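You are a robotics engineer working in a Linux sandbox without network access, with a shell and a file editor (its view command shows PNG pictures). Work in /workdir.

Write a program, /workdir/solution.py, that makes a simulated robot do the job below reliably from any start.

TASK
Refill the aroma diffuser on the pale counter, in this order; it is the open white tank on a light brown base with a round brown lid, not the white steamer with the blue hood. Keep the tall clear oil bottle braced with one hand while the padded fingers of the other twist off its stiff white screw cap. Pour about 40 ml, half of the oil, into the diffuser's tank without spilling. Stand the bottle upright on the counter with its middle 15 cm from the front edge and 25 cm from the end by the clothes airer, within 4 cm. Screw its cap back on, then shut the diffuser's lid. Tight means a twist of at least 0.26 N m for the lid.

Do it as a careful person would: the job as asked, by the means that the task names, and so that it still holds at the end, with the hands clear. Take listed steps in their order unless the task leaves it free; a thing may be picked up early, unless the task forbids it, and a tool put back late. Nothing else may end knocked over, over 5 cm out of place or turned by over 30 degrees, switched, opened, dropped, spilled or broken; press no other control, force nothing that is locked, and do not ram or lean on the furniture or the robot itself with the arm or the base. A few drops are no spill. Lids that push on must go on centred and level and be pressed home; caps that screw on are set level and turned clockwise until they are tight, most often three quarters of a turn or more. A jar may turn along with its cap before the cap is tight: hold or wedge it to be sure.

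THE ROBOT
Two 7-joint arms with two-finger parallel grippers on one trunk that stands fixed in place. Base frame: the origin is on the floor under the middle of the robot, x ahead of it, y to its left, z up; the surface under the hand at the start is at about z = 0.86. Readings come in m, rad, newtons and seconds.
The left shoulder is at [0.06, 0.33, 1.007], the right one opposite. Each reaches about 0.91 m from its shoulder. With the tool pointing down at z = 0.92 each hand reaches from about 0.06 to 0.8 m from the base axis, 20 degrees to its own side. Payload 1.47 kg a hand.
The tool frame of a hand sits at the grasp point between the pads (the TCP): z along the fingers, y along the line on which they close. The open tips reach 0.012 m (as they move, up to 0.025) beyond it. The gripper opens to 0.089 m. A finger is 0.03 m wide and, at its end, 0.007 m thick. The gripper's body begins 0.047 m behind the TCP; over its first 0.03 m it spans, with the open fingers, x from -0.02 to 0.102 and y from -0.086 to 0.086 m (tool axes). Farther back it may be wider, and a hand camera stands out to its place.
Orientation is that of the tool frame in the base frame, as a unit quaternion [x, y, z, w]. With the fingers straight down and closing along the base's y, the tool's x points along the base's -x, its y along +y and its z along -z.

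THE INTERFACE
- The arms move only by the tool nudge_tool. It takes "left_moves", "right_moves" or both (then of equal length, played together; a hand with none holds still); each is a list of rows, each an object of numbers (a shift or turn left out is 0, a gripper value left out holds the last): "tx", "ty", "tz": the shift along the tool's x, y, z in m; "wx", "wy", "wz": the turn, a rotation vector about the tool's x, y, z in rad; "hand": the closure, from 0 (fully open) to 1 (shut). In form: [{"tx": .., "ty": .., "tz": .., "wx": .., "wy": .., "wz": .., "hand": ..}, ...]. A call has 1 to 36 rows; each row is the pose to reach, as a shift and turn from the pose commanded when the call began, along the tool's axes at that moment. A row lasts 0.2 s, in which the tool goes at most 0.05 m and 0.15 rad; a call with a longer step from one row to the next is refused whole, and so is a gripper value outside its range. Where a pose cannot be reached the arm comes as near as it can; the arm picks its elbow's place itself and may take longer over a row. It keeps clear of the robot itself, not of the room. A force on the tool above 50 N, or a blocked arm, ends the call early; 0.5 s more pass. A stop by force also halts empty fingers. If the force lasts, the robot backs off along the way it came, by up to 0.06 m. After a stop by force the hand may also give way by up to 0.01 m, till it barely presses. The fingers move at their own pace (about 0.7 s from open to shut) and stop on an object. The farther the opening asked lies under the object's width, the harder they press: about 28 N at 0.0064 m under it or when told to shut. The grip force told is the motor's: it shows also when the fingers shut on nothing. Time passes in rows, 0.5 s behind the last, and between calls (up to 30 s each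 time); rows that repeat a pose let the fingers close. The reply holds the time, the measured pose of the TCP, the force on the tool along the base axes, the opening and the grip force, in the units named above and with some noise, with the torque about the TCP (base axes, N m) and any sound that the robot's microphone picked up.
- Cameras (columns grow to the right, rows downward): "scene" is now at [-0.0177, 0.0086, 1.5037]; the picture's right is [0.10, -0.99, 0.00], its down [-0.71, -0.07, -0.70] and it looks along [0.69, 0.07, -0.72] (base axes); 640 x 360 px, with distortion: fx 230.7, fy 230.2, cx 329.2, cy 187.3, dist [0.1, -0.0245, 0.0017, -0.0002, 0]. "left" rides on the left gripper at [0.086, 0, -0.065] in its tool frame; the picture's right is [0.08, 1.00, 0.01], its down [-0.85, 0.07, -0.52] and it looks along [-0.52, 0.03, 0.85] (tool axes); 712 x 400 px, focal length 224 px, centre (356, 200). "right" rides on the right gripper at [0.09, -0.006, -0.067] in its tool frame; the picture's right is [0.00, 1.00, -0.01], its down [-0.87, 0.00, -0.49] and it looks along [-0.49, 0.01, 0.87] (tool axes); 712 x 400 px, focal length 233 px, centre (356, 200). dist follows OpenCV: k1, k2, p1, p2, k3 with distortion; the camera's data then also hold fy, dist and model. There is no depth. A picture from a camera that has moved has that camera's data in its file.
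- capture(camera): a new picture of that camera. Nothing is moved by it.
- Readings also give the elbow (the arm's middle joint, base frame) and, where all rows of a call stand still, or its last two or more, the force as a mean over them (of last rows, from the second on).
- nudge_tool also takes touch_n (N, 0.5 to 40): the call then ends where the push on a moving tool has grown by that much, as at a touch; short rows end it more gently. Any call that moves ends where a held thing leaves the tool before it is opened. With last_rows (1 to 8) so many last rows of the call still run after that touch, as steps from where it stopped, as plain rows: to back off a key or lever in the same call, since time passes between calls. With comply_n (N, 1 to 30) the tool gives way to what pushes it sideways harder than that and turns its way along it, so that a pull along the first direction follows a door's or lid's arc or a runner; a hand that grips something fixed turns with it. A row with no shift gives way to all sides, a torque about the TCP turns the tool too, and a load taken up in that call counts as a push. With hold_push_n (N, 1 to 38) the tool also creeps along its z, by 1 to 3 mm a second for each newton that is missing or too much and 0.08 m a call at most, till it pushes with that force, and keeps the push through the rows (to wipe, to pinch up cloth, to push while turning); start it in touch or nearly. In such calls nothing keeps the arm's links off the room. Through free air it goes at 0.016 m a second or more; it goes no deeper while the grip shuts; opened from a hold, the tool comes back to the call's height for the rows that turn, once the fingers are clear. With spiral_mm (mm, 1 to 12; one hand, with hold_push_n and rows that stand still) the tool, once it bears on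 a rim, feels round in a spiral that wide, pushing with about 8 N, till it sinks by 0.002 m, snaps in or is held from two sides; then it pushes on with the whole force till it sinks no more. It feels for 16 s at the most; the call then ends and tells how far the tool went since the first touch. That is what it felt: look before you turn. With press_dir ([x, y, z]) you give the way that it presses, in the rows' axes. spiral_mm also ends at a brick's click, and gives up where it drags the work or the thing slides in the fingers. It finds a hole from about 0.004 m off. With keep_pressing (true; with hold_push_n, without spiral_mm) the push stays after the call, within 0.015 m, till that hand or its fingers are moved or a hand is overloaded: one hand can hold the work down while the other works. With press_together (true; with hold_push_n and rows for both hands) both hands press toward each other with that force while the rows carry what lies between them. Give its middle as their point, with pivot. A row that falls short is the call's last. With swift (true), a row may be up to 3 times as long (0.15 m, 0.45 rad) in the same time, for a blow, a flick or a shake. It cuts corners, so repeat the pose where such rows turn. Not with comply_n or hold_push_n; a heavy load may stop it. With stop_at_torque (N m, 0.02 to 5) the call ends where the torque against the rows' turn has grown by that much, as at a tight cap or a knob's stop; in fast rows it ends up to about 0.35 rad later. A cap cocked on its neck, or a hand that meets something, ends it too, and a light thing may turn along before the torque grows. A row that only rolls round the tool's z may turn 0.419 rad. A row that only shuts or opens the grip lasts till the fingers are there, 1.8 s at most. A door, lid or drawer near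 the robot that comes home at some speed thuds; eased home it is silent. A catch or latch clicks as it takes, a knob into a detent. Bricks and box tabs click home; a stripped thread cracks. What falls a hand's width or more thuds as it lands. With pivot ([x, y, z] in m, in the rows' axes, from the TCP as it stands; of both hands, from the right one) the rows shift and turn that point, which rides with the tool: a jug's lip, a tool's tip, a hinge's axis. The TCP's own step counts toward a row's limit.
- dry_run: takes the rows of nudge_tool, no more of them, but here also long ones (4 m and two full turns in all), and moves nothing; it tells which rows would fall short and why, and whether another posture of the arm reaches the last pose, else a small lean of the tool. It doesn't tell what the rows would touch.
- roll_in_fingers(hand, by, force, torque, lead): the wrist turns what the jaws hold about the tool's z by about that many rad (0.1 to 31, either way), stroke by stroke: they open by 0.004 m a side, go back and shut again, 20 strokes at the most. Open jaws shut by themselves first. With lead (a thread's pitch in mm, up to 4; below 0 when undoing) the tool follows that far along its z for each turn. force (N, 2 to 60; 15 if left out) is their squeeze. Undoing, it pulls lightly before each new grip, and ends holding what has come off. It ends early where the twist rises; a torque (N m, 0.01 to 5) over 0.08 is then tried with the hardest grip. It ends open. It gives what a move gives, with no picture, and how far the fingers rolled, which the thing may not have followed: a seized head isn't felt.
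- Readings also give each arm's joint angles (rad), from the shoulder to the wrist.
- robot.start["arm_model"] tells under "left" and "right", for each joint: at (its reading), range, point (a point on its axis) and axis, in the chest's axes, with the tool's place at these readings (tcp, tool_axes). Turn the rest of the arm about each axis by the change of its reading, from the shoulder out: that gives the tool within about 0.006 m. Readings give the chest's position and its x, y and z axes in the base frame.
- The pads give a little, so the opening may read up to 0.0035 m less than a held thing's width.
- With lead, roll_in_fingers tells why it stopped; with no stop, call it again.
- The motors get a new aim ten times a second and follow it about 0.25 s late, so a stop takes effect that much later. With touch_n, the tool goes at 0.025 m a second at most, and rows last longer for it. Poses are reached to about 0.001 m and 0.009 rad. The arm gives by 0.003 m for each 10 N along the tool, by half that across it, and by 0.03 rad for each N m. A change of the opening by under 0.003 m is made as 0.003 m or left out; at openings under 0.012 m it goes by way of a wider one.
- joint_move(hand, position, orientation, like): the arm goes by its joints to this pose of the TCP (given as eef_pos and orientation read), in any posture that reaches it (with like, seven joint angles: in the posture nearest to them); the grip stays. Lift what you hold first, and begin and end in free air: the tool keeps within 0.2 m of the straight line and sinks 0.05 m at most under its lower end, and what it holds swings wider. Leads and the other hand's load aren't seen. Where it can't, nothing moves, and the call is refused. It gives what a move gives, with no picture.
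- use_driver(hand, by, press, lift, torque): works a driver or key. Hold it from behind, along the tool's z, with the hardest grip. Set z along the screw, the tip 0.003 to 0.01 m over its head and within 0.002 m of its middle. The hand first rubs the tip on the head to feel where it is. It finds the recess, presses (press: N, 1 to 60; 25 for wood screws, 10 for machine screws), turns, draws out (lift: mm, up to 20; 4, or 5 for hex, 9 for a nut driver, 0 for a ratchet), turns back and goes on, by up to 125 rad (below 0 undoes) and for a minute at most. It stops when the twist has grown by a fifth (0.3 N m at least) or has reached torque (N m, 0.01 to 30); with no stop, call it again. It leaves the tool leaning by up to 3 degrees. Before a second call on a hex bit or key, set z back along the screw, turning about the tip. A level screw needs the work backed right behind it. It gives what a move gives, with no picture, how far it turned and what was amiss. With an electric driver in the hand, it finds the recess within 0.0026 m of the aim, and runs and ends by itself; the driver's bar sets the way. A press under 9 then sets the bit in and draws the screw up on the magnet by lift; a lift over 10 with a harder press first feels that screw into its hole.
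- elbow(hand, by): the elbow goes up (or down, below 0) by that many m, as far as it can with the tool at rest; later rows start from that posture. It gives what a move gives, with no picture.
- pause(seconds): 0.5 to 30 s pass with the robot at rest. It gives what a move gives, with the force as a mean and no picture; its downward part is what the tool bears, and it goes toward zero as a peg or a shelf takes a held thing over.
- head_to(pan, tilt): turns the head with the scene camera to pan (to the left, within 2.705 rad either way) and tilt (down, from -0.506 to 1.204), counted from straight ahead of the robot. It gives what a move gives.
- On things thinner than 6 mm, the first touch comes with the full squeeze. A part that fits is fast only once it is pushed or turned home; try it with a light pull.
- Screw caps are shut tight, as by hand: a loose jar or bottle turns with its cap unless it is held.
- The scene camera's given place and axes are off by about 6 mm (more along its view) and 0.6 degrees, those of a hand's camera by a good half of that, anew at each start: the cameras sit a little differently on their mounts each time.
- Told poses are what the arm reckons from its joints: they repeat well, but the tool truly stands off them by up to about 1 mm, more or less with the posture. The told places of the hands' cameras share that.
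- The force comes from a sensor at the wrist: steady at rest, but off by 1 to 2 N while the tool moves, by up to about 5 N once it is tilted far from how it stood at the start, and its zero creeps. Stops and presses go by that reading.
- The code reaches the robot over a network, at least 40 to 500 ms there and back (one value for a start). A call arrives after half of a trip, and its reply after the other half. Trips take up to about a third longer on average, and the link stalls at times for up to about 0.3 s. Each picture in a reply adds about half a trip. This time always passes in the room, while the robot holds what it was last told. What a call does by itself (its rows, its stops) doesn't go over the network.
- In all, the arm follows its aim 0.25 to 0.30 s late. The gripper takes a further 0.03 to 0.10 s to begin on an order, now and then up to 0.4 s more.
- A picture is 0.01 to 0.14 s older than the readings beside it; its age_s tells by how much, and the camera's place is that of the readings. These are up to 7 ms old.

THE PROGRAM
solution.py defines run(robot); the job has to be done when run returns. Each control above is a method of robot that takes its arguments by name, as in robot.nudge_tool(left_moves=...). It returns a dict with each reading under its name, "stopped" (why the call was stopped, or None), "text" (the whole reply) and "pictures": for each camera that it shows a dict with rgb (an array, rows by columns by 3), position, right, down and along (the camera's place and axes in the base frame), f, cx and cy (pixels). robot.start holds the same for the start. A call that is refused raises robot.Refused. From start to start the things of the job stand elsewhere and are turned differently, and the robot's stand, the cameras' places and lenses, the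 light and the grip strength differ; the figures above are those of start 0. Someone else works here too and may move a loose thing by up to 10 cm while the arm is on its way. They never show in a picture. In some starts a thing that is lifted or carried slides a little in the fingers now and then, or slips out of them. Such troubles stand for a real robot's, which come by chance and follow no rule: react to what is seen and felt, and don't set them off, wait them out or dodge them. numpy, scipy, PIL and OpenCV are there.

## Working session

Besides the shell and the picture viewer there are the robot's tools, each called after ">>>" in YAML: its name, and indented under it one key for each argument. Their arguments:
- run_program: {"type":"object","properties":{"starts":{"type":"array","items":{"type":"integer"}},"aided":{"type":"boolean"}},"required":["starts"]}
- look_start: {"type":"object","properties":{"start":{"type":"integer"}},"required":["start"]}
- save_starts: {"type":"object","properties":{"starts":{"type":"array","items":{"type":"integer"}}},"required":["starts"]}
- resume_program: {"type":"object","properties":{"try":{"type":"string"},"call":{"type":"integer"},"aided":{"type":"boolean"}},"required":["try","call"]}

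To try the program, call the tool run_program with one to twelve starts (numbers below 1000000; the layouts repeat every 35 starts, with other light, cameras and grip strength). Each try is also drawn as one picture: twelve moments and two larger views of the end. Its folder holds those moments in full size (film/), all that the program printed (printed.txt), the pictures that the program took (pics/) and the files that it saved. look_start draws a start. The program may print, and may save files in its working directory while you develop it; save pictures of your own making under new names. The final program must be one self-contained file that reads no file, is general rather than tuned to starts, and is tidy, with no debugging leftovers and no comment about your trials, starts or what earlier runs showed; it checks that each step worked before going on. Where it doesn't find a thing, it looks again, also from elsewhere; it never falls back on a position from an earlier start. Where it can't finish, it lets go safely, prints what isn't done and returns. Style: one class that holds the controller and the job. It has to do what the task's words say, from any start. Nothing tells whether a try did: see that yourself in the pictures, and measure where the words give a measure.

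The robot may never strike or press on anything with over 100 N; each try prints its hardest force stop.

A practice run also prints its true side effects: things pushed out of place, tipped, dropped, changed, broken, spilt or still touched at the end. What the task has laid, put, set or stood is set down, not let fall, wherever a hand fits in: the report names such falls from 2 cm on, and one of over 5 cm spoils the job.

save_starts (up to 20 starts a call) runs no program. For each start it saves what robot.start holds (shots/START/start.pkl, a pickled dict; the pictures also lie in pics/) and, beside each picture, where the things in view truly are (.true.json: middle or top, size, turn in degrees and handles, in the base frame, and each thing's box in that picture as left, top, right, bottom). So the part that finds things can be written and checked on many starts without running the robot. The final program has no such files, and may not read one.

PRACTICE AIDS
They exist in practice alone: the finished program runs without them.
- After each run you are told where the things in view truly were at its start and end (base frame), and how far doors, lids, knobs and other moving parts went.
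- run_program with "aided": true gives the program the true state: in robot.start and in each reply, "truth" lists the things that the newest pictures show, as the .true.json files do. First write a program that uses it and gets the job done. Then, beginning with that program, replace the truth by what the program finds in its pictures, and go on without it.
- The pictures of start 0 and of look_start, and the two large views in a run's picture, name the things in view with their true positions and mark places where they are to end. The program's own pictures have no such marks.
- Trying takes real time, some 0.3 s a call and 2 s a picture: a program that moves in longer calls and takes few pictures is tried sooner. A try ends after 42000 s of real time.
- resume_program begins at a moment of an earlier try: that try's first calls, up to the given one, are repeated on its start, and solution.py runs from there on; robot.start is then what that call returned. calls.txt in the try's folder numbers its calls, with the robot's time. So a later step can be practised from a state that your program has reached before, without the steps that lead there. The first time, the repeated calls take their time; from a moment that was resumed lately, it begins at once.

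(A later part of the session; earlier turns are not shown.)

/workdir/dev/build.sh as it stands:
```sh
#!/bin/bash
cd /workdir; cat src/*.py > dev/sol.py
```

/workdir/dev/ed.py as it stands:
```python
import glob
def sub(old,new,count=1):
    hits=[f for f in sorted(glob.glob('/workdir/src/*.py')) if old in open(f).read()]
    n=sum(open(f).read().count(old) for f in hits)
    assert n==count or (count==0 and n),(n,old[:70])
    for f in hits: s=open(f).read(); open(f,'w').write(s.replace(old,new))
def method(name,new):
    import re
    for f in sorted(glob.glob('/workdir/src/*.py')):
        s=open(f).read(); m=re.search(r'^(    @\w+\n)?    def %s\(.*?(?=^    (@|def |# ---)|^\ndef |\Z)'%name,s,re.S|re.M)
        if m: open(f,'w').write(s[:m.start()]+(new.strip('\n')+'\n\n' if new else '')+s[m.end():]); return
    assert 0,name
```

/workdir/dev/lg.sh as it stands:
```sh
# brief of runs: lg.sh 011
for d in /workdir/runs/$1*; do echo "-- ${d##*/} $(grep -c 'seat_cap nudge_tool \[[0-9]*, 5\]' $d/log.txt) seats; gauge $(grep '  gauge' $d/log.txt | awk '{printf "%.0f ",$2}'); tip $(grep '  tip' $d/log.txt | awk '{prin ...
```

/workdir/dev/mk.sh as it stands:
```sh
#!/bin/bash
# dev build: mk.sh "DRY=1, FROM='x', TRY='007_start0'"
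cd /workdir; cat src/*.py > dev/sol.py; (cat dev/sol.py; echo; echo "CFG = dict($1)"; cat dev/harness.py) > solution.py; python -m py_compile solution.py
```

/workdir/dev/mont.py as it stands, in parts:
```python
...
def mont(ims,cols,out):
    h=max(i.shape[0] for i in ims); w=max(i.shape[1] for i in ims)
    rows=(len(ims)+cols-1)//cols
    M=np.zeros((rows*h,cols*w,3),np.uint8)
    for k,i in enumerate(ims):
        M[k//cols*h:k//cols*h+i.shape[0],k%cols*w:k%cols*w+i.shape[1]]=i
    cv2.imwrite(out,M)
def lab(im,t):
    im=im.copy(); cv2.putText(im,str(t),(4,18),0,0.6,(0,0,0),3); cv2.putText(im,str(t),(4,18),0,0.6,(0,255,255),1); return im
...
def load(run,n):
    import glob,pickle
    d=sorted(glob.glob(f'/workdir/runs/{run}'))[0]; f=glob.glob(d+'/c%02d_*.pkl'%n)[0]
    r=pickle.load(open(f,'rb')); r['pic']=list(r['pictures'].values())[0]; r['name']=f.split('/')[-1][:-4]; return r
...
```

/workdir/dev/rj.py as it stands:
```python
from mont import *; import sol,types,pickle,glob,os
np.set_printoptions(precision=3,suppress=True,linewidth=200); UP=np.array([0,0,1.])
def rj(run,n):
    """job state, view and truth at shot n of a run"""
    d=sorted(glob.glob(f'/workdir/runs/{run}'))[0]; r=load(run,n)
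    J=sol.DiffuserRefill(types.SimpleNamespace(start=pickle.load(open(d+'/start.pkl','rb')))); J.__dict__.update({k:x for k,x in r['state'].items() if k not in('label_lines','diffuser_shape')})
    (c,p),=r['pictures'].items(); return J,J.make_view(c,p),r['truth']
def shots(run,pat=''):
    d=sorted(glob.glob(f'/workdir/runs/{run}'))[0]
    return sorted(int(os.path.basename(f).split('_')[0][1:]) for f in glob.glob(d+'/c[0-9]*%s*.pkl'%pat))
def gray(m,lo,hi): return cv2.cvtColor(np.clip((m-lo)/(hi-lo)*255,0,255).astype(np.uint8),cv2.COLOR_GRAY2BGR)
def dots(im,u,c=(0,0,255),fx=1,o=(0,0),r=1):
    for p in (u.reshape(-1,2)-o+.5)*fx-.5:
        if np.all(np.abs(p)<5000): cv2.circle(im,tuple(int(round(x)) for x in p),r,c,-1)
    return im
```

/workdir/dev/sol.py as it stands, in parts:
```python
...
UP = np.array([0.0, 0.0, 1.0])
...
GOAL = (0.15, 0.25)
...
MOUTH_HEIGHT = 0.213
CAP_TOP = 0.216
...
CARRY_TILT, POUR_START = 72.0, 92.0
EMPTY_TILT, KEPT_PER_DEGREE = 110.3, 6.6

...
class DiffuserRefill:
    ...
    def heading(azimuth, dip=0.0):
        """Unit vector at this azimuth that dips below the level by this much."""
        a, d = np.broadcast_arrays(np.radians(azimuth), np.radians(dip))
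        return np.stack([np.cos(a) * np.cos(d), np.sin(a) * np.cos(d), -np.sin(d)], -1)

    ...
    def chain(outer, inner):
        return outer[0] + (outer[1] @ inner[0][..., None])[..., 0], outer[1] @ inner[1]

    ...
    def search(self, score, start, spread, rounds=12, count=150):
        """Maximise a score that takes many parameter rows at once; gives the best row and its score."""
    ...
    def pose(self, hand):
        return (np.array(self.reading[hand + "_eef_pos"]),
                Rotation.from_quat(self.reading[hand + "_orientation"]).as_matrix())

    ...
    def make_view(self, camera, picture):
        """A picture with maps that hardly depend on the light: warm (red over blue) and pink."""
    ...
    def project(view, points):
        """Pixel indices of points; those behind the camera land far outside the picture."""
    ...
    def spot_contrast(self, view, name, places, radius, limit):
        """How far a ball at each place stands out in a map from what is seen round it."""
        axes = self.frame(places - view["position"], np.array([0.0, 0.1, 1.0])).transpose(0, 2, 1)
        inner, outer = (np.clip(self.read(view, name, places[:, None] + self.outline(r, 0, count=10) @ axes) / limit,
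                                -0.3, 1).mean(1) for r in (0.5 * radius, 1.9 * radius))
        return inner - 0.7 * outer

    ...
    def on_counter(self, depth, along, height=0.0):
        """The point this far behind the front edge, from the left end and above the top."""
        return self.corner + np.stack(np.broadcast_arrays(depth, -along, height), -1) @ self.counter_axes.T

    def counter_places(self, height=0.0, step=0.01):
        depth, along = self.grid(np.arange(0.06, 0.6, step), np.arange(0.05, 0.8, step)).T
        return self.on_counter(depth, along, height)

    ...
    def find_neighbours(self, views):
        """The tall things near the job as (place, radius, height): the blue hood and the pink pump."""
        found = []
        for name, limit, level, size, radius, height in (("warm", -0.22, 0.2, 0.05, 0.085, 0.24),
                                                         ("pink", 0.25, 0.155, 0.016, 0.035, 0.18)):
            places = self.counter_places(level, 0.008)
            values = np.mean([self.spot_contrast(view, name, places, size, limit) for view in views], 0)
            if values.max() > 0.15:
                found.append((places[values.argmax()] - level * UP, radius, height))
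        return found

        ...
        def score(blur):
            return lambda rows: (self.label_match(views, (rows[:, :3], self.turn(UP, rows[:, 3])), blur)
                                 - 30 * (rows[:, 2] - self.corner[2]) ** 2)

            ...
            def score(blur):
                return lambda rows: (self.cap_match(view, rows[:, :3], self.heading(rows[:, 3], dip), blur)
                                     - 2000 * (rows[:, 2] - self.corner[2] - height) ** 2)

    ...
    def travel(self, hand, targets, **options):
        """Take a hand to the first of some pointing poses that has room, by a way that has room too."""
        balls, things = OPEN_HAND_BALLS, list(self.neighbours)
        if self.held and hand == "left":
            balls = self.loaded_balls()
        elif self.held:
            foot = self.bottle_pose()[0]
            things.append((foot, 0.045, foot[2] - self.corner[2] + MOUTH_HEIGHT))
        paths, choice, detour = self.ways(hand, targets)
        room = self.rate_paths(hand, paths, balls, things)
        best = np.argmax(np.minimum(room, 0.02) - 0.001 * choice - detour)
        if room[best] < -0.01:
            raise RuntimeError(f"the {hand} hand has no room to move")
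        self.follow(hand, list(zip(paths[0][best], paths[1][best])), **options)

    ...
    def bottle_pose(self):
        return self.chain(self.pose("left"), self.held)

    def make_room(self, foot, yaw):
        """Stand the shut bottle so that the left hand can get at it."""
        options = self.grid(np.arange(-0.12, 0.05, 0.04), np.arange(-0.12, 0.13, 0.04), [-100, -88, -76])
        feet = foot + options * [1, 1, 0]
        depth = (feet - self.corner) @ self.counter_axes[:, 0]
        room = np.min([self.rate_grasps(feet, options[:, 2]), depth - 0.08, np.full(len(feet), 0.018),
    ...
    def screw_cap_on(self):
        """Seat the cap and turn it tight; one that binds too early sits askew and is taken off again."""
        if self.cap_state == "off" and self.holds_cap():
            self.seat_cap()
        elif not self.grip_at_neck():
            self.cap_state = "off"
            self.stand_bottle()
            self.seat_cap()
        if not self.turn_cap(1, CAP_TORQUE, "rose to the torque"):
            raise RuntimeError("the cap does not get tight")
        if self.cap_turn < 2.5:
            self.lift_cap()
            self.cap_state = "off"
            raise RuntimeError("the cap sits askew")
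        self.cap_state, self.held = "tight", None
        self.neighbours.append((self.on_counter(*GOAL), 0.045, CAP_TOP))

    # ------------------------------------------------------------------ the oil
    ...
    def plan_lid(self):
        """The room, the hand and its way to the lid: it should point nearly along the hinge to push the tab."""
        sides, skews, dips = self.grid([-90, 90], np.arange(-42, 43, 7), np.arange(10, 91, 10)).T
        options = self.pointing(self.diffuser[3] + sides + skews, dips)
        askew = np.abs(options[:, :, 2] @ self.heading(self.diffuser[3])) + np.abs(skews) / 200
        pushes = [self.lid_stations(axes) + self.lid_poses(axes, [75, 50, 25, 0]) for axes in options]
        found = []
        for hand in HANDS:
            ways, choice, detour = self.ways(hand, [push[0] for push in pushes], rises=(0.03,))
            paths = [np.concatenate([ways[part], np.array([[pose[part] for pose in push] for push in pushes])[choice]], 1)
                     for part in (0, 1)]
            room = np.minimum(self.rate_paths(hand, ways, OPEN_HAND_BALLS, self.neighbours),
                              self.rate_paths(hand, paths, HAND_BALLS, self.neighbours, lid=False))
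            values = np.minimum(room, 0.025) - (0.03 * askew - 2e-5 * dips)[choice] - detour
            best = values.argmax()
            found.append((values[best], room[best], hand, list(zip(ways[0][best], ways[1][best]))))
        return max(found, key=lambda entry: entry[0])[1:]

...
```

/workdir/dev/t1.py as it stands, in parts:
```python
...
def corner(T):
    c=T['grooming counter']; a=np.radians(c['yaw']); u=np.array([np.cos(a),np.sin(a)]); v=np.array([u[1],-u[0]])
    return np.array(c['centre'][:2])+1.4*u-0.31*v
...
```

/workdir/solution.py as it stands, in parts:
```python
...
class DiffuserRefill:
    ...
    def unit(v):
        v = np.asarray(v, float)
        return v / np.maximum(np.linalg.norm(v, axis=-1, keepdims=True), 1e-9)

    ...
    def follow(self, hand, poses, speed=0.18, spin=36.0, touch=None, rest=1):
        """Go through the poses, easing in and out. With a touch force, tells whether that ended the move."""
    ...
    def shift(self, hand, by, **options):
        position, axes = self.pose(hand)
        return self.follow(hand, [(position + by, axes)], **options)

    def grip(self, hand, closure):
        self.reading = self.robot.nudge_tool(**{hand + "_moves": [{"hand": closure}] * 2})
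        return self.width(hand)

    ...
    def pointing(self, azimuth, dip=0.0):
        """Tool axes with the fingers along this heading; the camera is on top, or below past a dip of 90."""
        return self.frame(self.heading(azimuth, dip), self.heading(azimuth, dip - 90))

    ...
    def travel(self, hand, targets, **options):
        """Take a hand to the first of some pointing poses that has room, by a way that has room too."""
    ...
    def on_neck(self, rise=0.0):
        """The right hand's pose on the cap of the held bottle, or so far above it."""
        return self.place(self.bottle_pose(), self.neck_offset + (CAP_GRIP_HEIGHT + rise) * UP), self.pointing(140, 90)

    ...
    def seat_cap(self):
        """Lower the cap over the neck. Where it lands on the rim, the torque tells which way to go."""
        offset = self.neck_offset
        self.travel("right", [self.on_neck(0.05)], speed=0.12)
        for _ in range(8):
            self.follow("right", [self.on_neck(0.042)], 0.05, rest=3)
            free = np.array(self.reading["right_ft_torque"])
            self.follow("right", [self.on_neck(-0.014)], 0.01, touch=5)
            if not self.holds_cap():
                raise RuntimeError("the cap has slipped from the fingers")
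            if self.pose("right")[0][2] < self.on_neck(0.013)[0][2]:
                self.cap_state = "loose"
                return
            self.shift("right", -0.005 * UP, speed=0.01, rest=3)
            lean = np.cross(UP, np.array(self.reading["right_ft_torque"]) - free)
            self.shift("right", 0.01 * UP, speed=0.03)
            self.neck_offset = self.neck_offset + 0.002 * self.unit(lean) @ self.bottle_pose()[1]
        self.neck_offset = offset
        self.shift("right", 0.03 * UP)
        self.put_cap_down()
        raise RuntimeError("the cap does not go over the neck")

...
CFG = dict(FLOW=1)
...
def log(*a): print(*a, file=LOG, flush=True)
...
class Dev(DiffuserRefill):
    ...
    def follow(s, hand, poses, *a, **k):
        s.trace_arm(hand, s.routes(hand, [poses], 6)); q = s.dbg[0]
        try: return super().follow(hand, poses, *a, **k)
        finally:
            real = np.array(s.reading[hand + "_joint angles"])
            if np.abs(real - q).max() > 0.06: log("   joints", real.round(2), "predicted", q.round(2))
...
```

>>> run_program:
  starts: [18,34,27,7]
  aided: true

```text
start 18: the program ran to its end; ended at 214 s after 95 calls; force stops 0; side effects: none; picture: runs/011_start18/film.png
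truly, at the start (base frame, m): diffuser oil bottle middle [0.51, -0.036, 0.975], turned 129.0 degrees; aroma diffuser middle [0.689, -0.016, 0.926], turned 71.0 degrees; grooming counter middle [0.568, -1.017, 0.852], turned 91.0 degrees; aroma diffuser hood middle [0.616, 0.008, 1.042], turned to 88.4 degrees (shut 0.0, open 95.0); lid middle [0.51, -0.036, 1.07], turned 129.0 degrees; face steamer hood middle [0.608, -0.235, 1.039], turned to -0.0 degrees (shut 0.0, open 95.0); nail polish bottle middle [0.348, -0.35, 0.905], turned -110.0 degrees; face steamer switch middle [0.54, -0.245, 0.895], slid to 0.0 (shut 0.0, open 0.014); white hand cream pump bottle pump middle [0.706, 0.255, 1.036], slid to -0.0 (shut 0.0, open 0.014); comb middle [0.532, 0.278, 0.871], turned -178.0 degrees; face steamer middle [0.609, -0.235, 0.926], turned -89.0 degrees
truly, at the end (base frame, m): diffuser oil bottle middle [0.378, 0.134, 0.975], turned 94.0 degrees; aroma diffuser middle [0.689, -0.016, 0.926], turned 71.0 degrees; grooming counter middle [0.568, -1.017, 0.852], turned 91.0 degrees; aroma diffuser hood middle [0.69, -0.016, 1.008], turned to -0.0 degrees (shut 0.0, open 95.0); lid middle [0.378, 0.134, 1.071], turned -138.0 degrees; face steamer hood middle [0.608, -0.235, 1.039], turned to -0.0 degrees (shut 0.0, open 95.0); comb middle [0.532, 0.278, 0.871], turned -178.0 degrees; nail polish bottle middle [0.348, -0.35, 0.905], turned -110.0 degrees; face steamer switch middle [0.54, -0.245, 0.895], slid to 0.0 (shut 0.0, open 0.014); white hand cream pump bottle pump middle [0.706, 0.255, 1.036], slid to -0.0 (shut 0.0, open 0.014); face steamer middle [0.609, -0.235, 0.926], turned -89.0 degrees; hand cream pump bottle middle [0.71, 0.25, 0.94], turned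 -138.0 degrees; nail tip holder middle [0.374, -0.471, 0.878], turned -81.0 degrees; nail tip holder middle [0.463, -0.477, 0.878], turned -86.0 degrees; nail lamp timer button middle [0.557, -0.567, 0.959], slid to -0.0 (shut 0.0, open 0.003); nail lamp middle [0.595, -0.516, 0.913], turned -89.0 degrees
truly, parts that move: aroma diffuser hood turns from 0 (shut) to 95 (open) degrees: 88.4 at the start, -0 to 88.4 on the way, -0 at the end; face steamer hood turns from 0 (shut) to 95 (open) degrees: -0 at the start, -0 to -0 on the way, -0 at the end; face steamer switch slides from 0 (shut) to 14 (open) mm: 0 at the start, 0 to 0 on the way, 0 at the end; white hand cream pump bottle pump slides from 0 (shut) to 14 (open) mm: -0 at the start, -0 to -0 on the way, -0 at the end; nail lamp timer button slides from 0 (shut) to 3 (open) mm: -0 at the start, -0 to -0 on the way, -0 at the end; aroma diffuser switch slides from 0 (shut) to 14 (open) mm: 0 at the start, 0 to 0 on the way, 0 at the end
Done; about 43 ml of oil are left in the bottle.
calls 95 t 212.7

start 34: the program ran to its end; ended at 178 s after 88 calls; force stops 0; side effects: none; picture: runs/011_start34/film.png
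truly, at the start (base frame, m): diffuser oil bottle middle [0.483, -0.016, 0.972], turned -63.0 degrees; aroma diffuser middle [0.783, 0.047, 0.923], turned 112.0 degrees; grooming counter middle [0.514, -1.023, 0.848], turned 88.0 degrees; aroma diffuser hood middle [0.705, 0.016, 1.036], turned to 95.0 degrees (shut 0.0, open 95.0); lid middle [0.483, -0.016, 1.068], turned 21.0 degrees; face steamer hood middle [0.603, -0.246, 1.036], turned to -0.0 degrees (shut 0.0, open 95.0); face steamer switch middle [0.534, -0.251, 0.891], slid to 0.0 (shut 0.0, open 0.014); nail polish bottle middle [0.319, -0.367, 0.901], turned -81.0 degrees; face steamer middle [0.603, -0.246, 0.923], turned -92.0 degrees
truly, at the end (base frame, m): diffuser oil bottle middle [0.399, 0.129, 0.972], turned -89.0 degrees; aroma diffuser middle [0.783, 0.047, 0.923], turned 112.0 degrees; grooming counter middle [0.514, -1.023, 0.848], turned 88.0 degrees; aroma diffuser hood middle [0.705, 0.016, 1.036], turned to 95.0 degrees (shut 0.0, open 95.0); lid middle [0.399, 0.129, 1.067], turned -73.0 degrees; face steamer hood middle [0.603, -0.246, 1.036], turned to -0.0 degrees (shut 0.0, open 95.0); comb middle [0.533, 0.194, 0.867], turned 111.0 degrees; face steamer switch middle [0.534, -0.251, 0.891], slid to 0.0 (shut 0.0, open 0.014); nail polish bottle middle [0.319, -0.367, 0.901], turned -81.0 degrees; white hand cream pump bottle pump middle [0.743, 0.237, 1.033], slid to -0.0 (shut 0.0, open 0.014); face steamer middle [0.603, -0.246, 0.923], turned -92.0 degrees; nail tip holder middle [0.429, -0.452, 0.874], turned -108.0 degrees; nail tip holder middle [0.354, -0.467, 0.874], turned -84.0 degrees; hand cream pump bottle middle [0.747, 0.233, 0.936], turned -138.0 degrees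; nail lamp timer button middle [0.531, -0.573, 0.955], slid to -0.0 (shut 0.0, open 0.003); nail lamp middle [0.572, -0.525, 0.909], turned -92.0 degrees
truly, parts that move: aroma diffuser hood turns from 0 (shut) to 95 (open) degrees: 95 at the start, 95 to 95 on the way, 95 at the end; face steamer hood turns from 0 (shut) to 95 (open) degrees: -0 at the start, -0 to -0 on the way, -0 at the end; face steamer switch slides from 0 (shut) to 14 (open) mm: 0 at the start, 0 to 0 on the way, 0 at the end; nail lamp timer button slides from 0 (shut) to 3 (open) mm: -0 at the start, -0 to -0 on the way, -0 at the end; white hand cream pump bottle pump slides from 0 (shut) to 14 (open) mm: -0 at the start, -0 to -0 on the way, -0 at the end
Not done: shut the lid, check the bottle's place. Reason: the lid is out of reach
calls 88 t 171.0

start 27: the program ran to its end; ended at 285 s after 118 calls; force stops 0; side effects: none; picture: runs/011_start27/film.png
truly, at the start (base frame, m): diffuser oil bottle middle [0.482, -0.19, 0.974], turned 71.0 degrees; aroma diffuser middle [0.673, -0.146, 0.925], turned -61.0 degrees; grooming counter middle [0.449, -1.128, 0.85], turned 85.0 degrees; aroma diffuser hood middle [0.743, -0.107, 1.039], turned to 91.4 degrees (shut 0.0, open 95.0); lid middle [0.482, -0.19, 1.069], turned 109.0 degrees; white hand cream pump bottle pump middle [0.715, 0.125, 1.035], slid to -0.0 (shut 0.0, open 0.014); face steamer hood middle [0.572, -0.356, 1.038], turned to -0.0 degrees (shut 0.0, open 95.0)
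truly, at the end (base frame, m): diffuser oil bottle middle [0.384, 0.032, 0.974], turned 90.0 degrees; aroma diffuser middle [0.673, -0.146, 0.925], turned -61.0 degrees; grooming counter middle [0.449, -1.128, 0.85], turned 85.0 degrees; aroma diffuser hood middle [0.672, -0.146, 1.006], turned to -0.0 degrees (shut 0.0, open 95.0); lid middle [0.384, 0.032, 1.069], turned -140.0 degrees; face steamer hood middle [0.572, -0.356, 1.038], turned to -0.0 degrees (shut 0.0, open 95.0); comb middle [0.481, 0.208, 0.869], turned 166.0 degrees; nail polish bottle middle [0.296, -0.458, 0.903], turned -95.0 degrees; white hand cream pump bottle pump middle [0.715, 0.125, 1.035], slid to -0.0 (shut 0.0, open 0.014); face steamer switch middle [0.503, -0.358, 0.893], slid to 0.0 (shut 0.0, open 0.014); nail tip holder middle [0.39, -0.522, 0.876], turned -80.0 degrees; face steamer middle [0.572, -0.356, 0.925], turned -95.0 degrees; hand cream pump bottle middle [0.718, 0.121, 0.938], turned -142.0 degrees; nail tip holder middle [0.314, -0.565, 0.876], turned -87.0 degrees; nail lamp timer button middle [0.485, -0.68, 0.957], slid to -0.0 (shut 0.0, open 0.003); aroma diffuser switch middle [0.616, -0.187, 0.893], slid to 0.0 (shut 0.0, open 0.014)
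truly, parts that move: aroma diffuser hood turns from 0 (shut) to 95 (open) degrees: 91.4 at the start, -0 to 91.5 on the way, -0 at the end; white hand cream pump bottle pump slides from 0 (shut) to 14 (open) mm: -0 at the start, -0 to -0 on the way, -0 at the end; face steamer hood turns from 0 (shut) to 95 (open) degrees: -0 at the start, -0 to -0 on the way, -0 at the end; face steamer switch slides from 0 (shut) to 14 (open) mm: 0 at the start, 0 to 0 on the way, 0 at the end; nail lamp timer button slides from 0 (shut) to 3 (open) mm: -0 at the start, -0 to -0 on the way, -0 at the end; aroma diffuser switch slides from 0 (shut) to 14 (open) mm: 0 at the start, 0 to 0 on the way, 0 at the end
Done; about 43 ml of oil are left in the bottle.
calls 118 t 281.6

start 7: the program ran to its end; ended at 242 s after 107 calls; force stops 0; side effects: none; picture: runs/011_start7/film.png
truly, at the start (base frame, m): diffuser oil bottle middle [0.531, -0.103, 0.964], turned 40.0 degrees; aroma diffuser middle [0.737, -0.095, 0.915], turned 29.0 degrees; grooming counter middle [0.557, -1.039, 0.84], turned 89.0 degrees; aroma diffuser hood middle [0.699, -0.025, 1.03], turned to 90.1 degrees (shut 0.0, open 95.0); lid middle [0.531, -0.103, 1.059], turned 40.0 degrees; face steamer hood middle [0.627, -0.26, 1.028], turned to -0.0 degrees (shut 0.0, open 95.0); comb middle [0.555, 0.242, 0.86], turned 131.0 degrees; nail polish bottle middle [0.367, -0.386, 0.894], turned -153.0 degrees; face steamer switch middle [0.558, -0.267, 0.884], slid to 0.0 (shut 0.0, open 0.014); white hand cream pump bottle pump middle [0.746, 0.22, 1.025], slid to -0.0 (shut 0.0, open 0.014); face steamer middle [0.627, -0.26, 0.915], turned -91.0 degrees
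truly, at the end (base frame, m): diffuser oil bottle middle [0.414, 0.103, 0.964], turned 9.0 degrees; aroma diffuser middle [0.737, -0.095, 0.915], turned 29.0 degrees; grooming counter middle [0.557, -1.039, 0.84], turned 89.0 degrees; aroma diffuser hood middle [0.737, -0.095, 0.997], turned to -0.0 degrees (shut 0.0, open 95.0); lid middle [0.414, 0.103, 1.059], turned 131.0 degrees; face steamer hood middle [0.627, -0.26, 1.028], turned to -0.0 degrees (shut 0.0, open 95.0); comb middle [0.555, 0.242, 0.86], turned 131.0 degrees; nail polish bottle middle [0.367, -0.386, 0.894], turned -153.0 degrees; face steamer switch middle [0.558, -0.267, 0.884], slid to 0.0 (shut 0.0, open 0.014); white hand cream pump bottle pump middle [0.746, 0.22, 1.025], slid to -0.0 (shut 0.0, open 0.014); face steamer middle [0.627, -0.26, 0.915], turned -91.0 degrees; nail tip holder middle [0.384, -0.487, 0.867], turned -83.0 degrees; hand cream pump bottle middle [0.752, 0.22, 0.929], turned -94.0 degrees; nail tip holder middle [0.464, -0.529, 0.867], turned -111.0 degrees; nail lamp middle [0.603, -0.54, 0.902], turned -91.0 degrees; travel lavender oil bottle middle [0.728, 0.266, 1.436], turned -120.0 degrees
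truly, parts that move: aroma diffuser hood turns from 0 (shut) to 95 (open) degrees: 90.1 at the start, -0 to 90.1 on the way, -0 at the end; face steamer hood turns from 0 (shut) to 95 (open) degrees: -0 at the start, -0 to -0 on the way, -0 at the end; face steamer switch slides from 0 (shut) to 14 (open) mm: 0 at the start, 0 to 0 on the way, 0 at the end; white hand cream pump bottle pump slides from 0 (shut) to 14 (open) mm: -0 at the start, -0 to -0 on the way, -0 at the end; nail lamp timer button slides from 0 (shut) to 3 (open) mm: -0 at the start, -0 to -0 on the way, -0 at the end
Done; about 44 ml of oil are left in the bottle.
calls 107 t 240.6
```

```bash
cd /workdir/dev && bash lg.sh 011; python -c "
from rj import *
ims=[]
for s in (18,34,27,7):
    run='011_start%d'%s
    for n in shots(run,'_carry')[:2]:
        J,v,T=rj(run,n); c=J.project(v,J.diffuser[:3]+[0,0,.15]).astype(int); r=60 if v['camera']=='right' else 45
        im=cv2.getRectSubPix(v['rgb'][:,:,::-1].copy(),(2*r,2*r),(float(c[0]),float(c[1]))); ims.append(lab(cv2.resize(im,(400,400),interpolation=cv2.INTER_CUBIC),(s,n)))
mont(ims,4,'/workdir/view/a.jpg')"; grep -h "pour plan\|lid plan" ../runs/011*/log.txt | cut -c1-150
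```

```text
-- 011_start18 1 seats; gauge 80 81 43 43 ; tip 104.2 ; rolls -7.0 4.7 ; 0 alarms; calls 95 t 212.7
-- 011_start27 3 seats; gauge 81 81 43 43 ; tip 104.1 ; rolls -7.2 4.7 ; 0 alarms; calls 118 t 281.6
-- 011_start34 1 seats; gauge 79 79 43 43 ; tip 104.3 ; rolls -4.0 4.4 ; 0 alarms; calls 88 t 171.0
TROUBLE shut_lid the lid is out of reach
TROUBLE shut_lid the lid is out of reach
TROUBLE shut_lid the lid is out of reach
TROUBLE shut_lid the lid is out of reach
-- 011_start7 2 seats; gauge 80 80 44 44 ; tip 104.2 ; rolls -6.8 4.4 ; 1 alarms; calls 107 t 240.6
   pour plan (array([[-110.222,   28.204,    0.043,    0.   ,    0.01 ,    0.047,   -0.056,    0.101]]), np.float64(0.0006623472120393242))
   lid plan (np.float64(0.028392105049324247), 'right') [ 0.207  0.609 -0.766]
   pour plan (array([[ 10.391, -89.956,   0.042,   0.   ,   0.012,  -0.001,  -0.001,   0.001]]), np.float64(0.02053490345947872))
   lid plan (np.float64(0.02941748417096035), 'left') [ 0.716 -0.273 -0.643]
   pour plan (array([[-44.765,  48.254,   0.1  ,   0.   ,   0.012,   0.   ,  -0.   ,  -0.008]]), np.float64(0.0158355500007236))
   lid plan (np.float64(-0.01887106989998319), 'left') [ 0.45  -0.825 -0.342]
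   lid plan (np.float64(-0.01686974120433135), 'left') [ 0.459 -0.82  -0.342]
   lid plan (np.float64(-0.016995517949938678), 'left') [ 0.493 -0.712 -0.5  ]
   lid plan (np.float64(-0.012921410490351871), 'left') [ 0.521 -0.692 -0.5  ]
   pour plan (array([[ 10.219, -68.69 ,   0.1  ,   0.   ,   0.012,   0.   ,  -0.001,   0.003]]), np.float64(0.011096644843013113))
   pour plan (array([[  9.666, -72.558,   0.1  ,   0.   ,   0.017,   0.001,   0.001,   0.002]]), np.float64(0.012612524515195941))
   lid plan (np.float64(0.008455937284318593), 'right') [ 0.434  0.249 -0.866]
```

View /workdir/view/a.jpg

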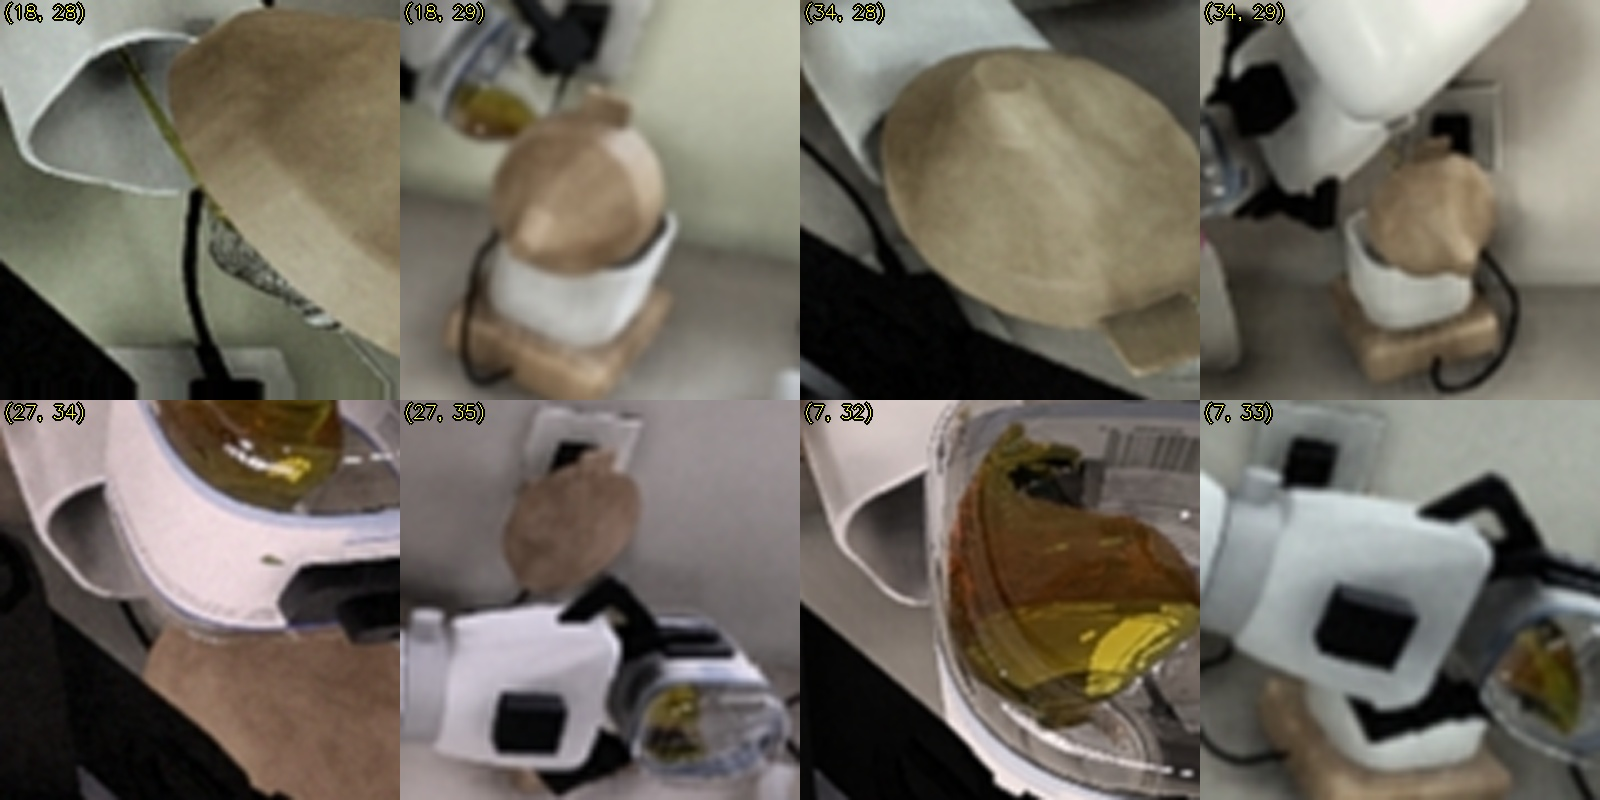

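```bash
cd /workdir/dev && python - <<'E'
from ed import *
sub('np.arange(-42, 43, 7)','np.arange(-64, 65, 8)'); sub('110.3, 6.6','110.7, 6.6')
E
./build.sh; cat > t16.py <<'E'
from rj import *; import mock
for run in sorted(glob.glob('/workdir/runs/01*')+glob.glob('/workdir/runs/008*')):
    run=os.path.basename(run); J,v,T=rj(run,shots(run)[-1])
    print(run,[((p-T[n]['centre'])[:2]*1e3).round().tolist() if n in T else None for (p,_,_),n in zip(J.neighbours,('face steamer','hand cream pump bottle'))],end='; ')
J,v,T=rj('011_start34',shots('011_start34')[-1]); J.__class__=mock.M; J.log=[]; os.environ['V']='1'; r=J.plan_lid(); print(J.log,J.diffuser)
J,v,T=rj('011_start18',28); c=np.array(T['aroma diffuser']['centre'])+[0,0,.0575]; o=(J.project(v,c+[0,0,.02])-50).astype(int)
im=cv2.resize(v['rgb'][o[1]:o[1]+100,o[0]:o[0]+100,::-1],None,fx=5,fy=5,interpolation=cv2.INTER_CUBIC)
for d,col in((-.02,(255,0,0)),(0,(0,0,255)),(.02,(0,255,0))): dots(im,J.project(v,c+d*J.heading(-110)+np.arange(-.06,.041,.02)[:,None]*UP),col,5,o,2)
cv2.imwrite('/workdir/view/a.jpg',im)
E
python t16.py
```

```text
008_start1 [[-13.0, 9.0], [-25.0, -4.0]]; 008_start11 [[24.0, 3.0], [-14.0, -11.0]]; 008_start14 [[-16.0, 15.0], [2.0, 4.0]]; 008_start18 [[26.0, -21.0], [-1.0, -0.0]]; 008_start3 [[-23.0, -3.0], None]; 008_start4 [[-18.0, 13.0], [-15.0, -16.0]]; 008_start5 [[5.0, 17.0], [6.0, 3.0]]; 008_start7 [[-19.0, -3.0], [-10.0, -12.0]]; 008_start8 [[-15.0, 11.0], [-16.0, -12.0]]; 008_start9 [[12.0, 13.0], [-11.0, 4.0]]; 010_start41 [[-15.0, 3.0], [-13.0, -7.0]]; 010_start45 [[-22.0, 16.0], [-12.0, -6.0]]; 010_start54 [[-4.0, 18.0], [-12.0, -5.0]]; 010_start55 [[-15.0, 18.0], [-16.0, -2.0]]; 010_start61 [[-15.0, 6.0], [-16.0, -9.0]]; 010_start63 [[-15.0, 21.0], [1.0, 4.0]]; 011_start18 [[26.0, -21.0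], [-1.0, 0.0]]; 011_start27 [[-16.0, 4.0], [-8.0, -5.0]]; 011_start34 [[12.0, 7.0], [-18.0, -12.0]]; 011_start7 [[-19.0, -2.0], [-11.0, -12.0]];   plan left 1224 4 ('ball', 106, 17, array([ 0.23, -0.22,  0.25]), array([ 0.24,  0.66,  0.23,  1.28,  1.58,  0.04, -1.75]))
  plan right 1224 -2 ('ball', 6, 18, array([ 0.57, -0.29,  0.26]), array([-2.4 , -1.31,  2.3 ,  0.43,  0.07,  0.68,  0.88]))
[('left', 4, 130, 20)] [   0.79    0.04    0.86 -159.29   94.47   -0.11   -0.78]
```

View /workdir/view/a.jpg

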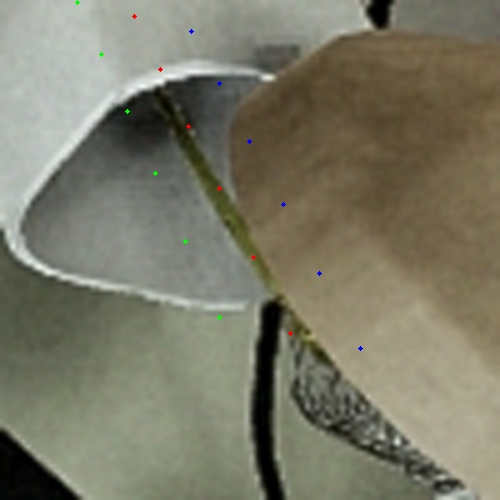

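```bash
cd /workdir/dev && python - <<'E'
from ed import *
sub('''            foot = self.bottle_pose()[0]
            things.append((foot, 0.045, foot[2] - self.corner[2] + MOUTH_HEIGHT))
''','''            things += self.bottle_columns()
''')
sub('''        self.cap_state, self.held = "tight", None
        self.neighbours.append((self.on_counter(*GOAL), 0.045, CAP_TOP))
''','''        self.neighbours += self.bottle_columns()
        self.cap_state, self.held = "tight", None
''')
sub('''        return self.chain(self.pose("left"), self.held)
''','''        return self.chain(self.pose("left"), self.held)

    def bottle_columns(self):
        """The held bottle as upright things (place, radius, height) that the arms keep off."""
        foot = self.bottle_pose()[0]
        return [(foot, radius, foot[2] - self.corner[2] + top) for radius, top in ((0.045, 0.15), (0.024, CAP_TOP))]
''')
sub('''            places = self.counter_places(level, 0.008)
            values = np.mean([self.spot_contrast(view, name, places, size, limit) for view in views], 0)
            if values.max() > 0.15:
                found.append((places[values.argmax()] - level * UP, radius, height))
''','''            def score(places):
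                return np.mean([self.spot_contrast(view, name, places, size, limit) for view in views], 0)

            places = self.counter_places(level, 0.008)
            place, contrast = self.search(score, places[score(places).argmax()], [0.01] * 3, 6, 96)
            if contrast > 0.15:
                found.append((place, radius, height))
''')
E
./build.sh; cat > t16.py <<'E'
from rj import *
for run in sorted(glob.glob('/workdir/runs/01*')+glob.glob('/workdir/runs/008*')):
    run=os.path.basename(run); _,_,T=rj(run,shots(run)[-1]); J,_,_=rj(run,4)
    V=[J.make_view(*p) for p in J.robot.start['pictures'].items()]+[rj(run,n)[1] for n in(1,2,3)]
    print(run[9:],[((p-[*T[n]['centre'][:2],J.corner[2]])*1e3).round().astype(int).tolist() if n in T else None for (p,_,_),n in zip(J.find_neighbours(V),('face steamer','hand cream pump bottle'))],end='; ')
E
python t16.py | tr -d ' '
```

```text
1[[4,-5,174],[4,3,136]];11[[-2,1,185],[-3,-3,139]];14[[1,-2,158],[3,2,123]];18[[20,-20,198],[0,-2,148]];3[[-9,-2,183],None];4[[11,-1,167],[-7,-7,142]];5[[19,1,184],[12,5,153]];7[[6,-10,169],[-4,-4,133]];8[[-3,-1,183],[-1,-7,142]];9[[16,14,205],[0,5,135]];41[[-3,1,185],[-14,-8,157]];45[[-2,-2,172],[1,-3,134]];54[[-6,18,200],[-8,-2,145]];55[[-12,13,189],[-6,-3,132]];61[[0,-4,185],[-3,-4,144]];63[[0,7,174],[-3,-1,135]];18[[23,-14,200],[-4,-4,149]];27[[-8,2,196],[-3,-4,140]];34[[-1,4,184],[-1,-7,144]];7[[3,-10,171],[1,-4,131]];
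```

```bash
cd /workdir/dev && python - <<'E'
from ed import *
sub('-0.22, 0.2, 0.05','-0.22, 0.185, 0.05'); sub('0.25, 0.155, 0.016','0.25, 0.14, 0.016')
E
for s in 27 7 18 34; do grep -v "shot\|capture\|joints" ../runs/011_start$s/log.txt | sed -n '/== stand_bottle/,/== shut_lid/p' | grep "held\|, 5\]\|roll\|seat_cap/shift" | cut -c1-120; grep -m1 "held" ../runs/011_start$s/log.txt; python - <<E
import pickle
for f in ('pour_oil','shut_lid'): print((pickle.load(open('../runs/011_start$s/state_%s.pkl'%f,'rb'))[0]['neck_offset']*1e3).round(1))
E
done
```

```text
   held [-0.4, 0.0, 5.4] [ 1.    -0.    -0.005] match 0.56 err(tool) [-0.7, -0.0, -1.4] age 0
#82 t176.5 screw_cap_on/seat_cap nudge_tool [31, 5] p[0.384 0.03  1.101] w37.3 F[-0.3 -0.1  0.4] stopped in row 12 (righ
#83 t178.9 screw_cap_on/seat_cap/shift nudge_tool [8] p[0.384 0.03  1.101] w37.3 F[-1.2 -1.   7.3]  
#84 t180.8 screw_cap_on/seat_cap/shift nudge_tool [5] p[0.384 0.03  1.106] w37.3 F[-0.3  0.  -0.1]  
#86 t186.3 screw_cap_on/seat_cap nudge_tool [32, 5] p[0.384 0.027 1.101] w37.3 F[-0.3 -0.4  0.6] stopped in row 13 (righ
#87 t188.8 screw_cap_on/seat_cap/shift nudge_tool [8] p[0.384 0.028 1.101] w37.3 F[-0.9 -1.2  7.8]  
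#88 t190.6 screw_cap_on/seat_cap/shift nudge_tool [5] p[0.384 0.027 1.106] w37.3 F[-0.2 -0.3 -0.1]  
#90 t198.5 screw_cap_on/seat_cap nudge_tool [32, 5] p[0.383 0.029 1.078] w37.3 F[-0.1 -0.1  0.3] stopped in row 25 (righ
#91 t227.3 screw_cap_on/turn_cap roll_in_fingers ['right', 12, 60, 3, 0.42] p[0.384 0.03  1.076] w55.1 F[ 0.  -0.6  0.1]
   held [-0.2, 0.0, 2.8] [ 1.    -0.    -0.008] match 0.61 err(tool) [-0.5, -0.4, -0.9] age 0
[1.3 0.2 0. ]
[ 1.4 -0.8  0. ]
   held [0.3, 0.0, 6.3] [1.    0.    0.011] match 0.60 err(tool) [0.4, -0.8, -1.9] age 0
#76 t154.2 screw_cap_on/seat_cap nudge_tool [31, 5] p[0.414 0.103 1.088] w36.7 F[0.2 0.2 0.5] stopped in row 14 (right h
#77 t156.4 screw_cap_on/seat_cap/shift nudge_tool [8] p[0.414 0.103 1.088] w36.7 F[-0.9 -1.2  7.7]  
#78 t158.1 screw_cap_on/seat_cap/shift nudge_tool [5] p[0.414 0.104 1.093] w36.7 F[ 0.5  0.1 -0.1]  
#80 t166.1 screw_cap_on/seat_cap nudge_tool [32, 5] p[0.414 0.102 1.064] w36.7 F[0.4 0.1 0.6] stopped in row 27 (right h
#81 t193.9 screw_cap_on/turn_cap roll_in_fingers ['right', 12, 60, 3, 0.42] p[0.414 0.102 1.062] w55.3 F[ 0.2 -0.1  0.1]
   held [0.6, 0.0, 2.7] [1.    0.    0.004] match 0.57 err(tool) [0.7, -1.5, -1.3] age 0
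[-0.7 -0.5  0. ]
[1.2 0.1 0. ]
   held [-0.9, 0.0, 4.4] [ 1.     0.    -0.003] match 0.56 err(tool) [-0.9, -0.4, -1.1] age 0
#68 t138.1 screw_cap_on/seat_cap nudge_tool [32, 5] p[0.378 0.134 1.079] w37.6 F[-0.1  0.3  0.7] stopped in row 25 (righ
#69 t166.6 screw_cap_on/turn_cap roll_in_fingers ['right', 12, 60, 3, 0.42] p[0.378 0.133 1.076] w55.3 F[-0.2 -0.1  0.3]
   held [-0.9, 0.0, 3.5] [ 1.     0.    -0.003] match 0.64 err(tool) [-1.2, -0.1, -0.0] age 0
[ 0.8 -0.6  0. ]
[ 0.8 -0.6  0. ]
   held [-1.4, 0.0, 7.2] [1.    0.    0.003] match 0.58 err(tool) [-0.3, -0.0, -0.4] age 0
#68 t127.2 screw_cap_on/seat_cap nudge_tool [31, 5] p[0.4   0.126 1.076] w37.6 F[-0.9 -0.7  0.4] stopped in row 24 (righ
#69 t155.2 screw_cap_on/turn_cap roll_in_fingers ['right', 12, 60, 3, 0.42] p[0.4   0.127 1.073] w55.2 F[-0.4 -0.7 -0.3]
   held [0.6, 0.0, 3.1] [1.    0.    0.005] match 0.63 err(tool) [-0.0, 0.5, 0.3] age 0
[0.2 0.2 0. ]
[0.2 0.2 0. ]
```

```bash
cd /workdir/dev && python - <<'E'
from ed import *
sub('self.neck_offset + 0.002 * self.unit(lean)','self.neck_offset + 0.0015 * self.unit(lean)')
sub('''        for _ in range(8):
            self.follow("right", [self.on_neck(0.042)]''','''        for _ in range(10):
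            self.follow("right", [self.on_neck(0.042)]''')
E
cat > x3.py <<'E'
# practise the recovery: let the cap go on purpose at some point, then run on
mode=int(J.robot.start["left_eef_pos"][0]*1e4)%1000; mode=CFG["MODES"][mode]; log("MODE",mode)
once=[1]
def drop(): once.pop(); J.grip("right",0); J.grip("right",1); raise RuntimeError("practice drop")
aside,seat=J.hold_cap_aside,J.seat_cap
def a():
    if once and mode==0: drop()
    if once and mode==1: J.shift("right",[-.03,-.08,0]); drop()
    return aside()
def s():
    if once and mode==2: J.travel("right",[(J.on_counter(.16,.34,.27),J.pointing(140,80))]); drop()
    if once and mode==3: J.travel("right",[(J.on_counter(.2,.45,.07),J.pointing(70,15))]); drop()
    if once and mode==4: J.travel("right",[J.on_neck(.045)]); drop()
    if once and mode==5: J.travel("right",[(J.on_counter(.18,.55,.27),J.pointing(140,87))]); drop()
    return seat()
J.__class__.hold_cap_aside=lambda _:a(); J.__class__.seat_cap=lambda _:s()
J.run()
E
cat > modes.py <<'E'
import pickle,sys
print({int(pickle.load(open(f'/workdir/shots/{a.split(":")[0]}/start.pkl','rb'))["left_eef_pos"][0]*1e4)%1000:int(a.split(':')[1]) for a in sys.argv[1:]})
E
./mk.sh "DRY=1,EXP='x3.py',MODES=$(python modes.py 34:5 12:0 13:1 16:2 22:3 33:4)"; grep ^CFG ../solution.py
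```

```text
CFG = dict(DRY=1,EXP='x3.py',MODES={843: 5, 322: 0, 160: 1, 51: 2, 593: 3, 716: 4})
```

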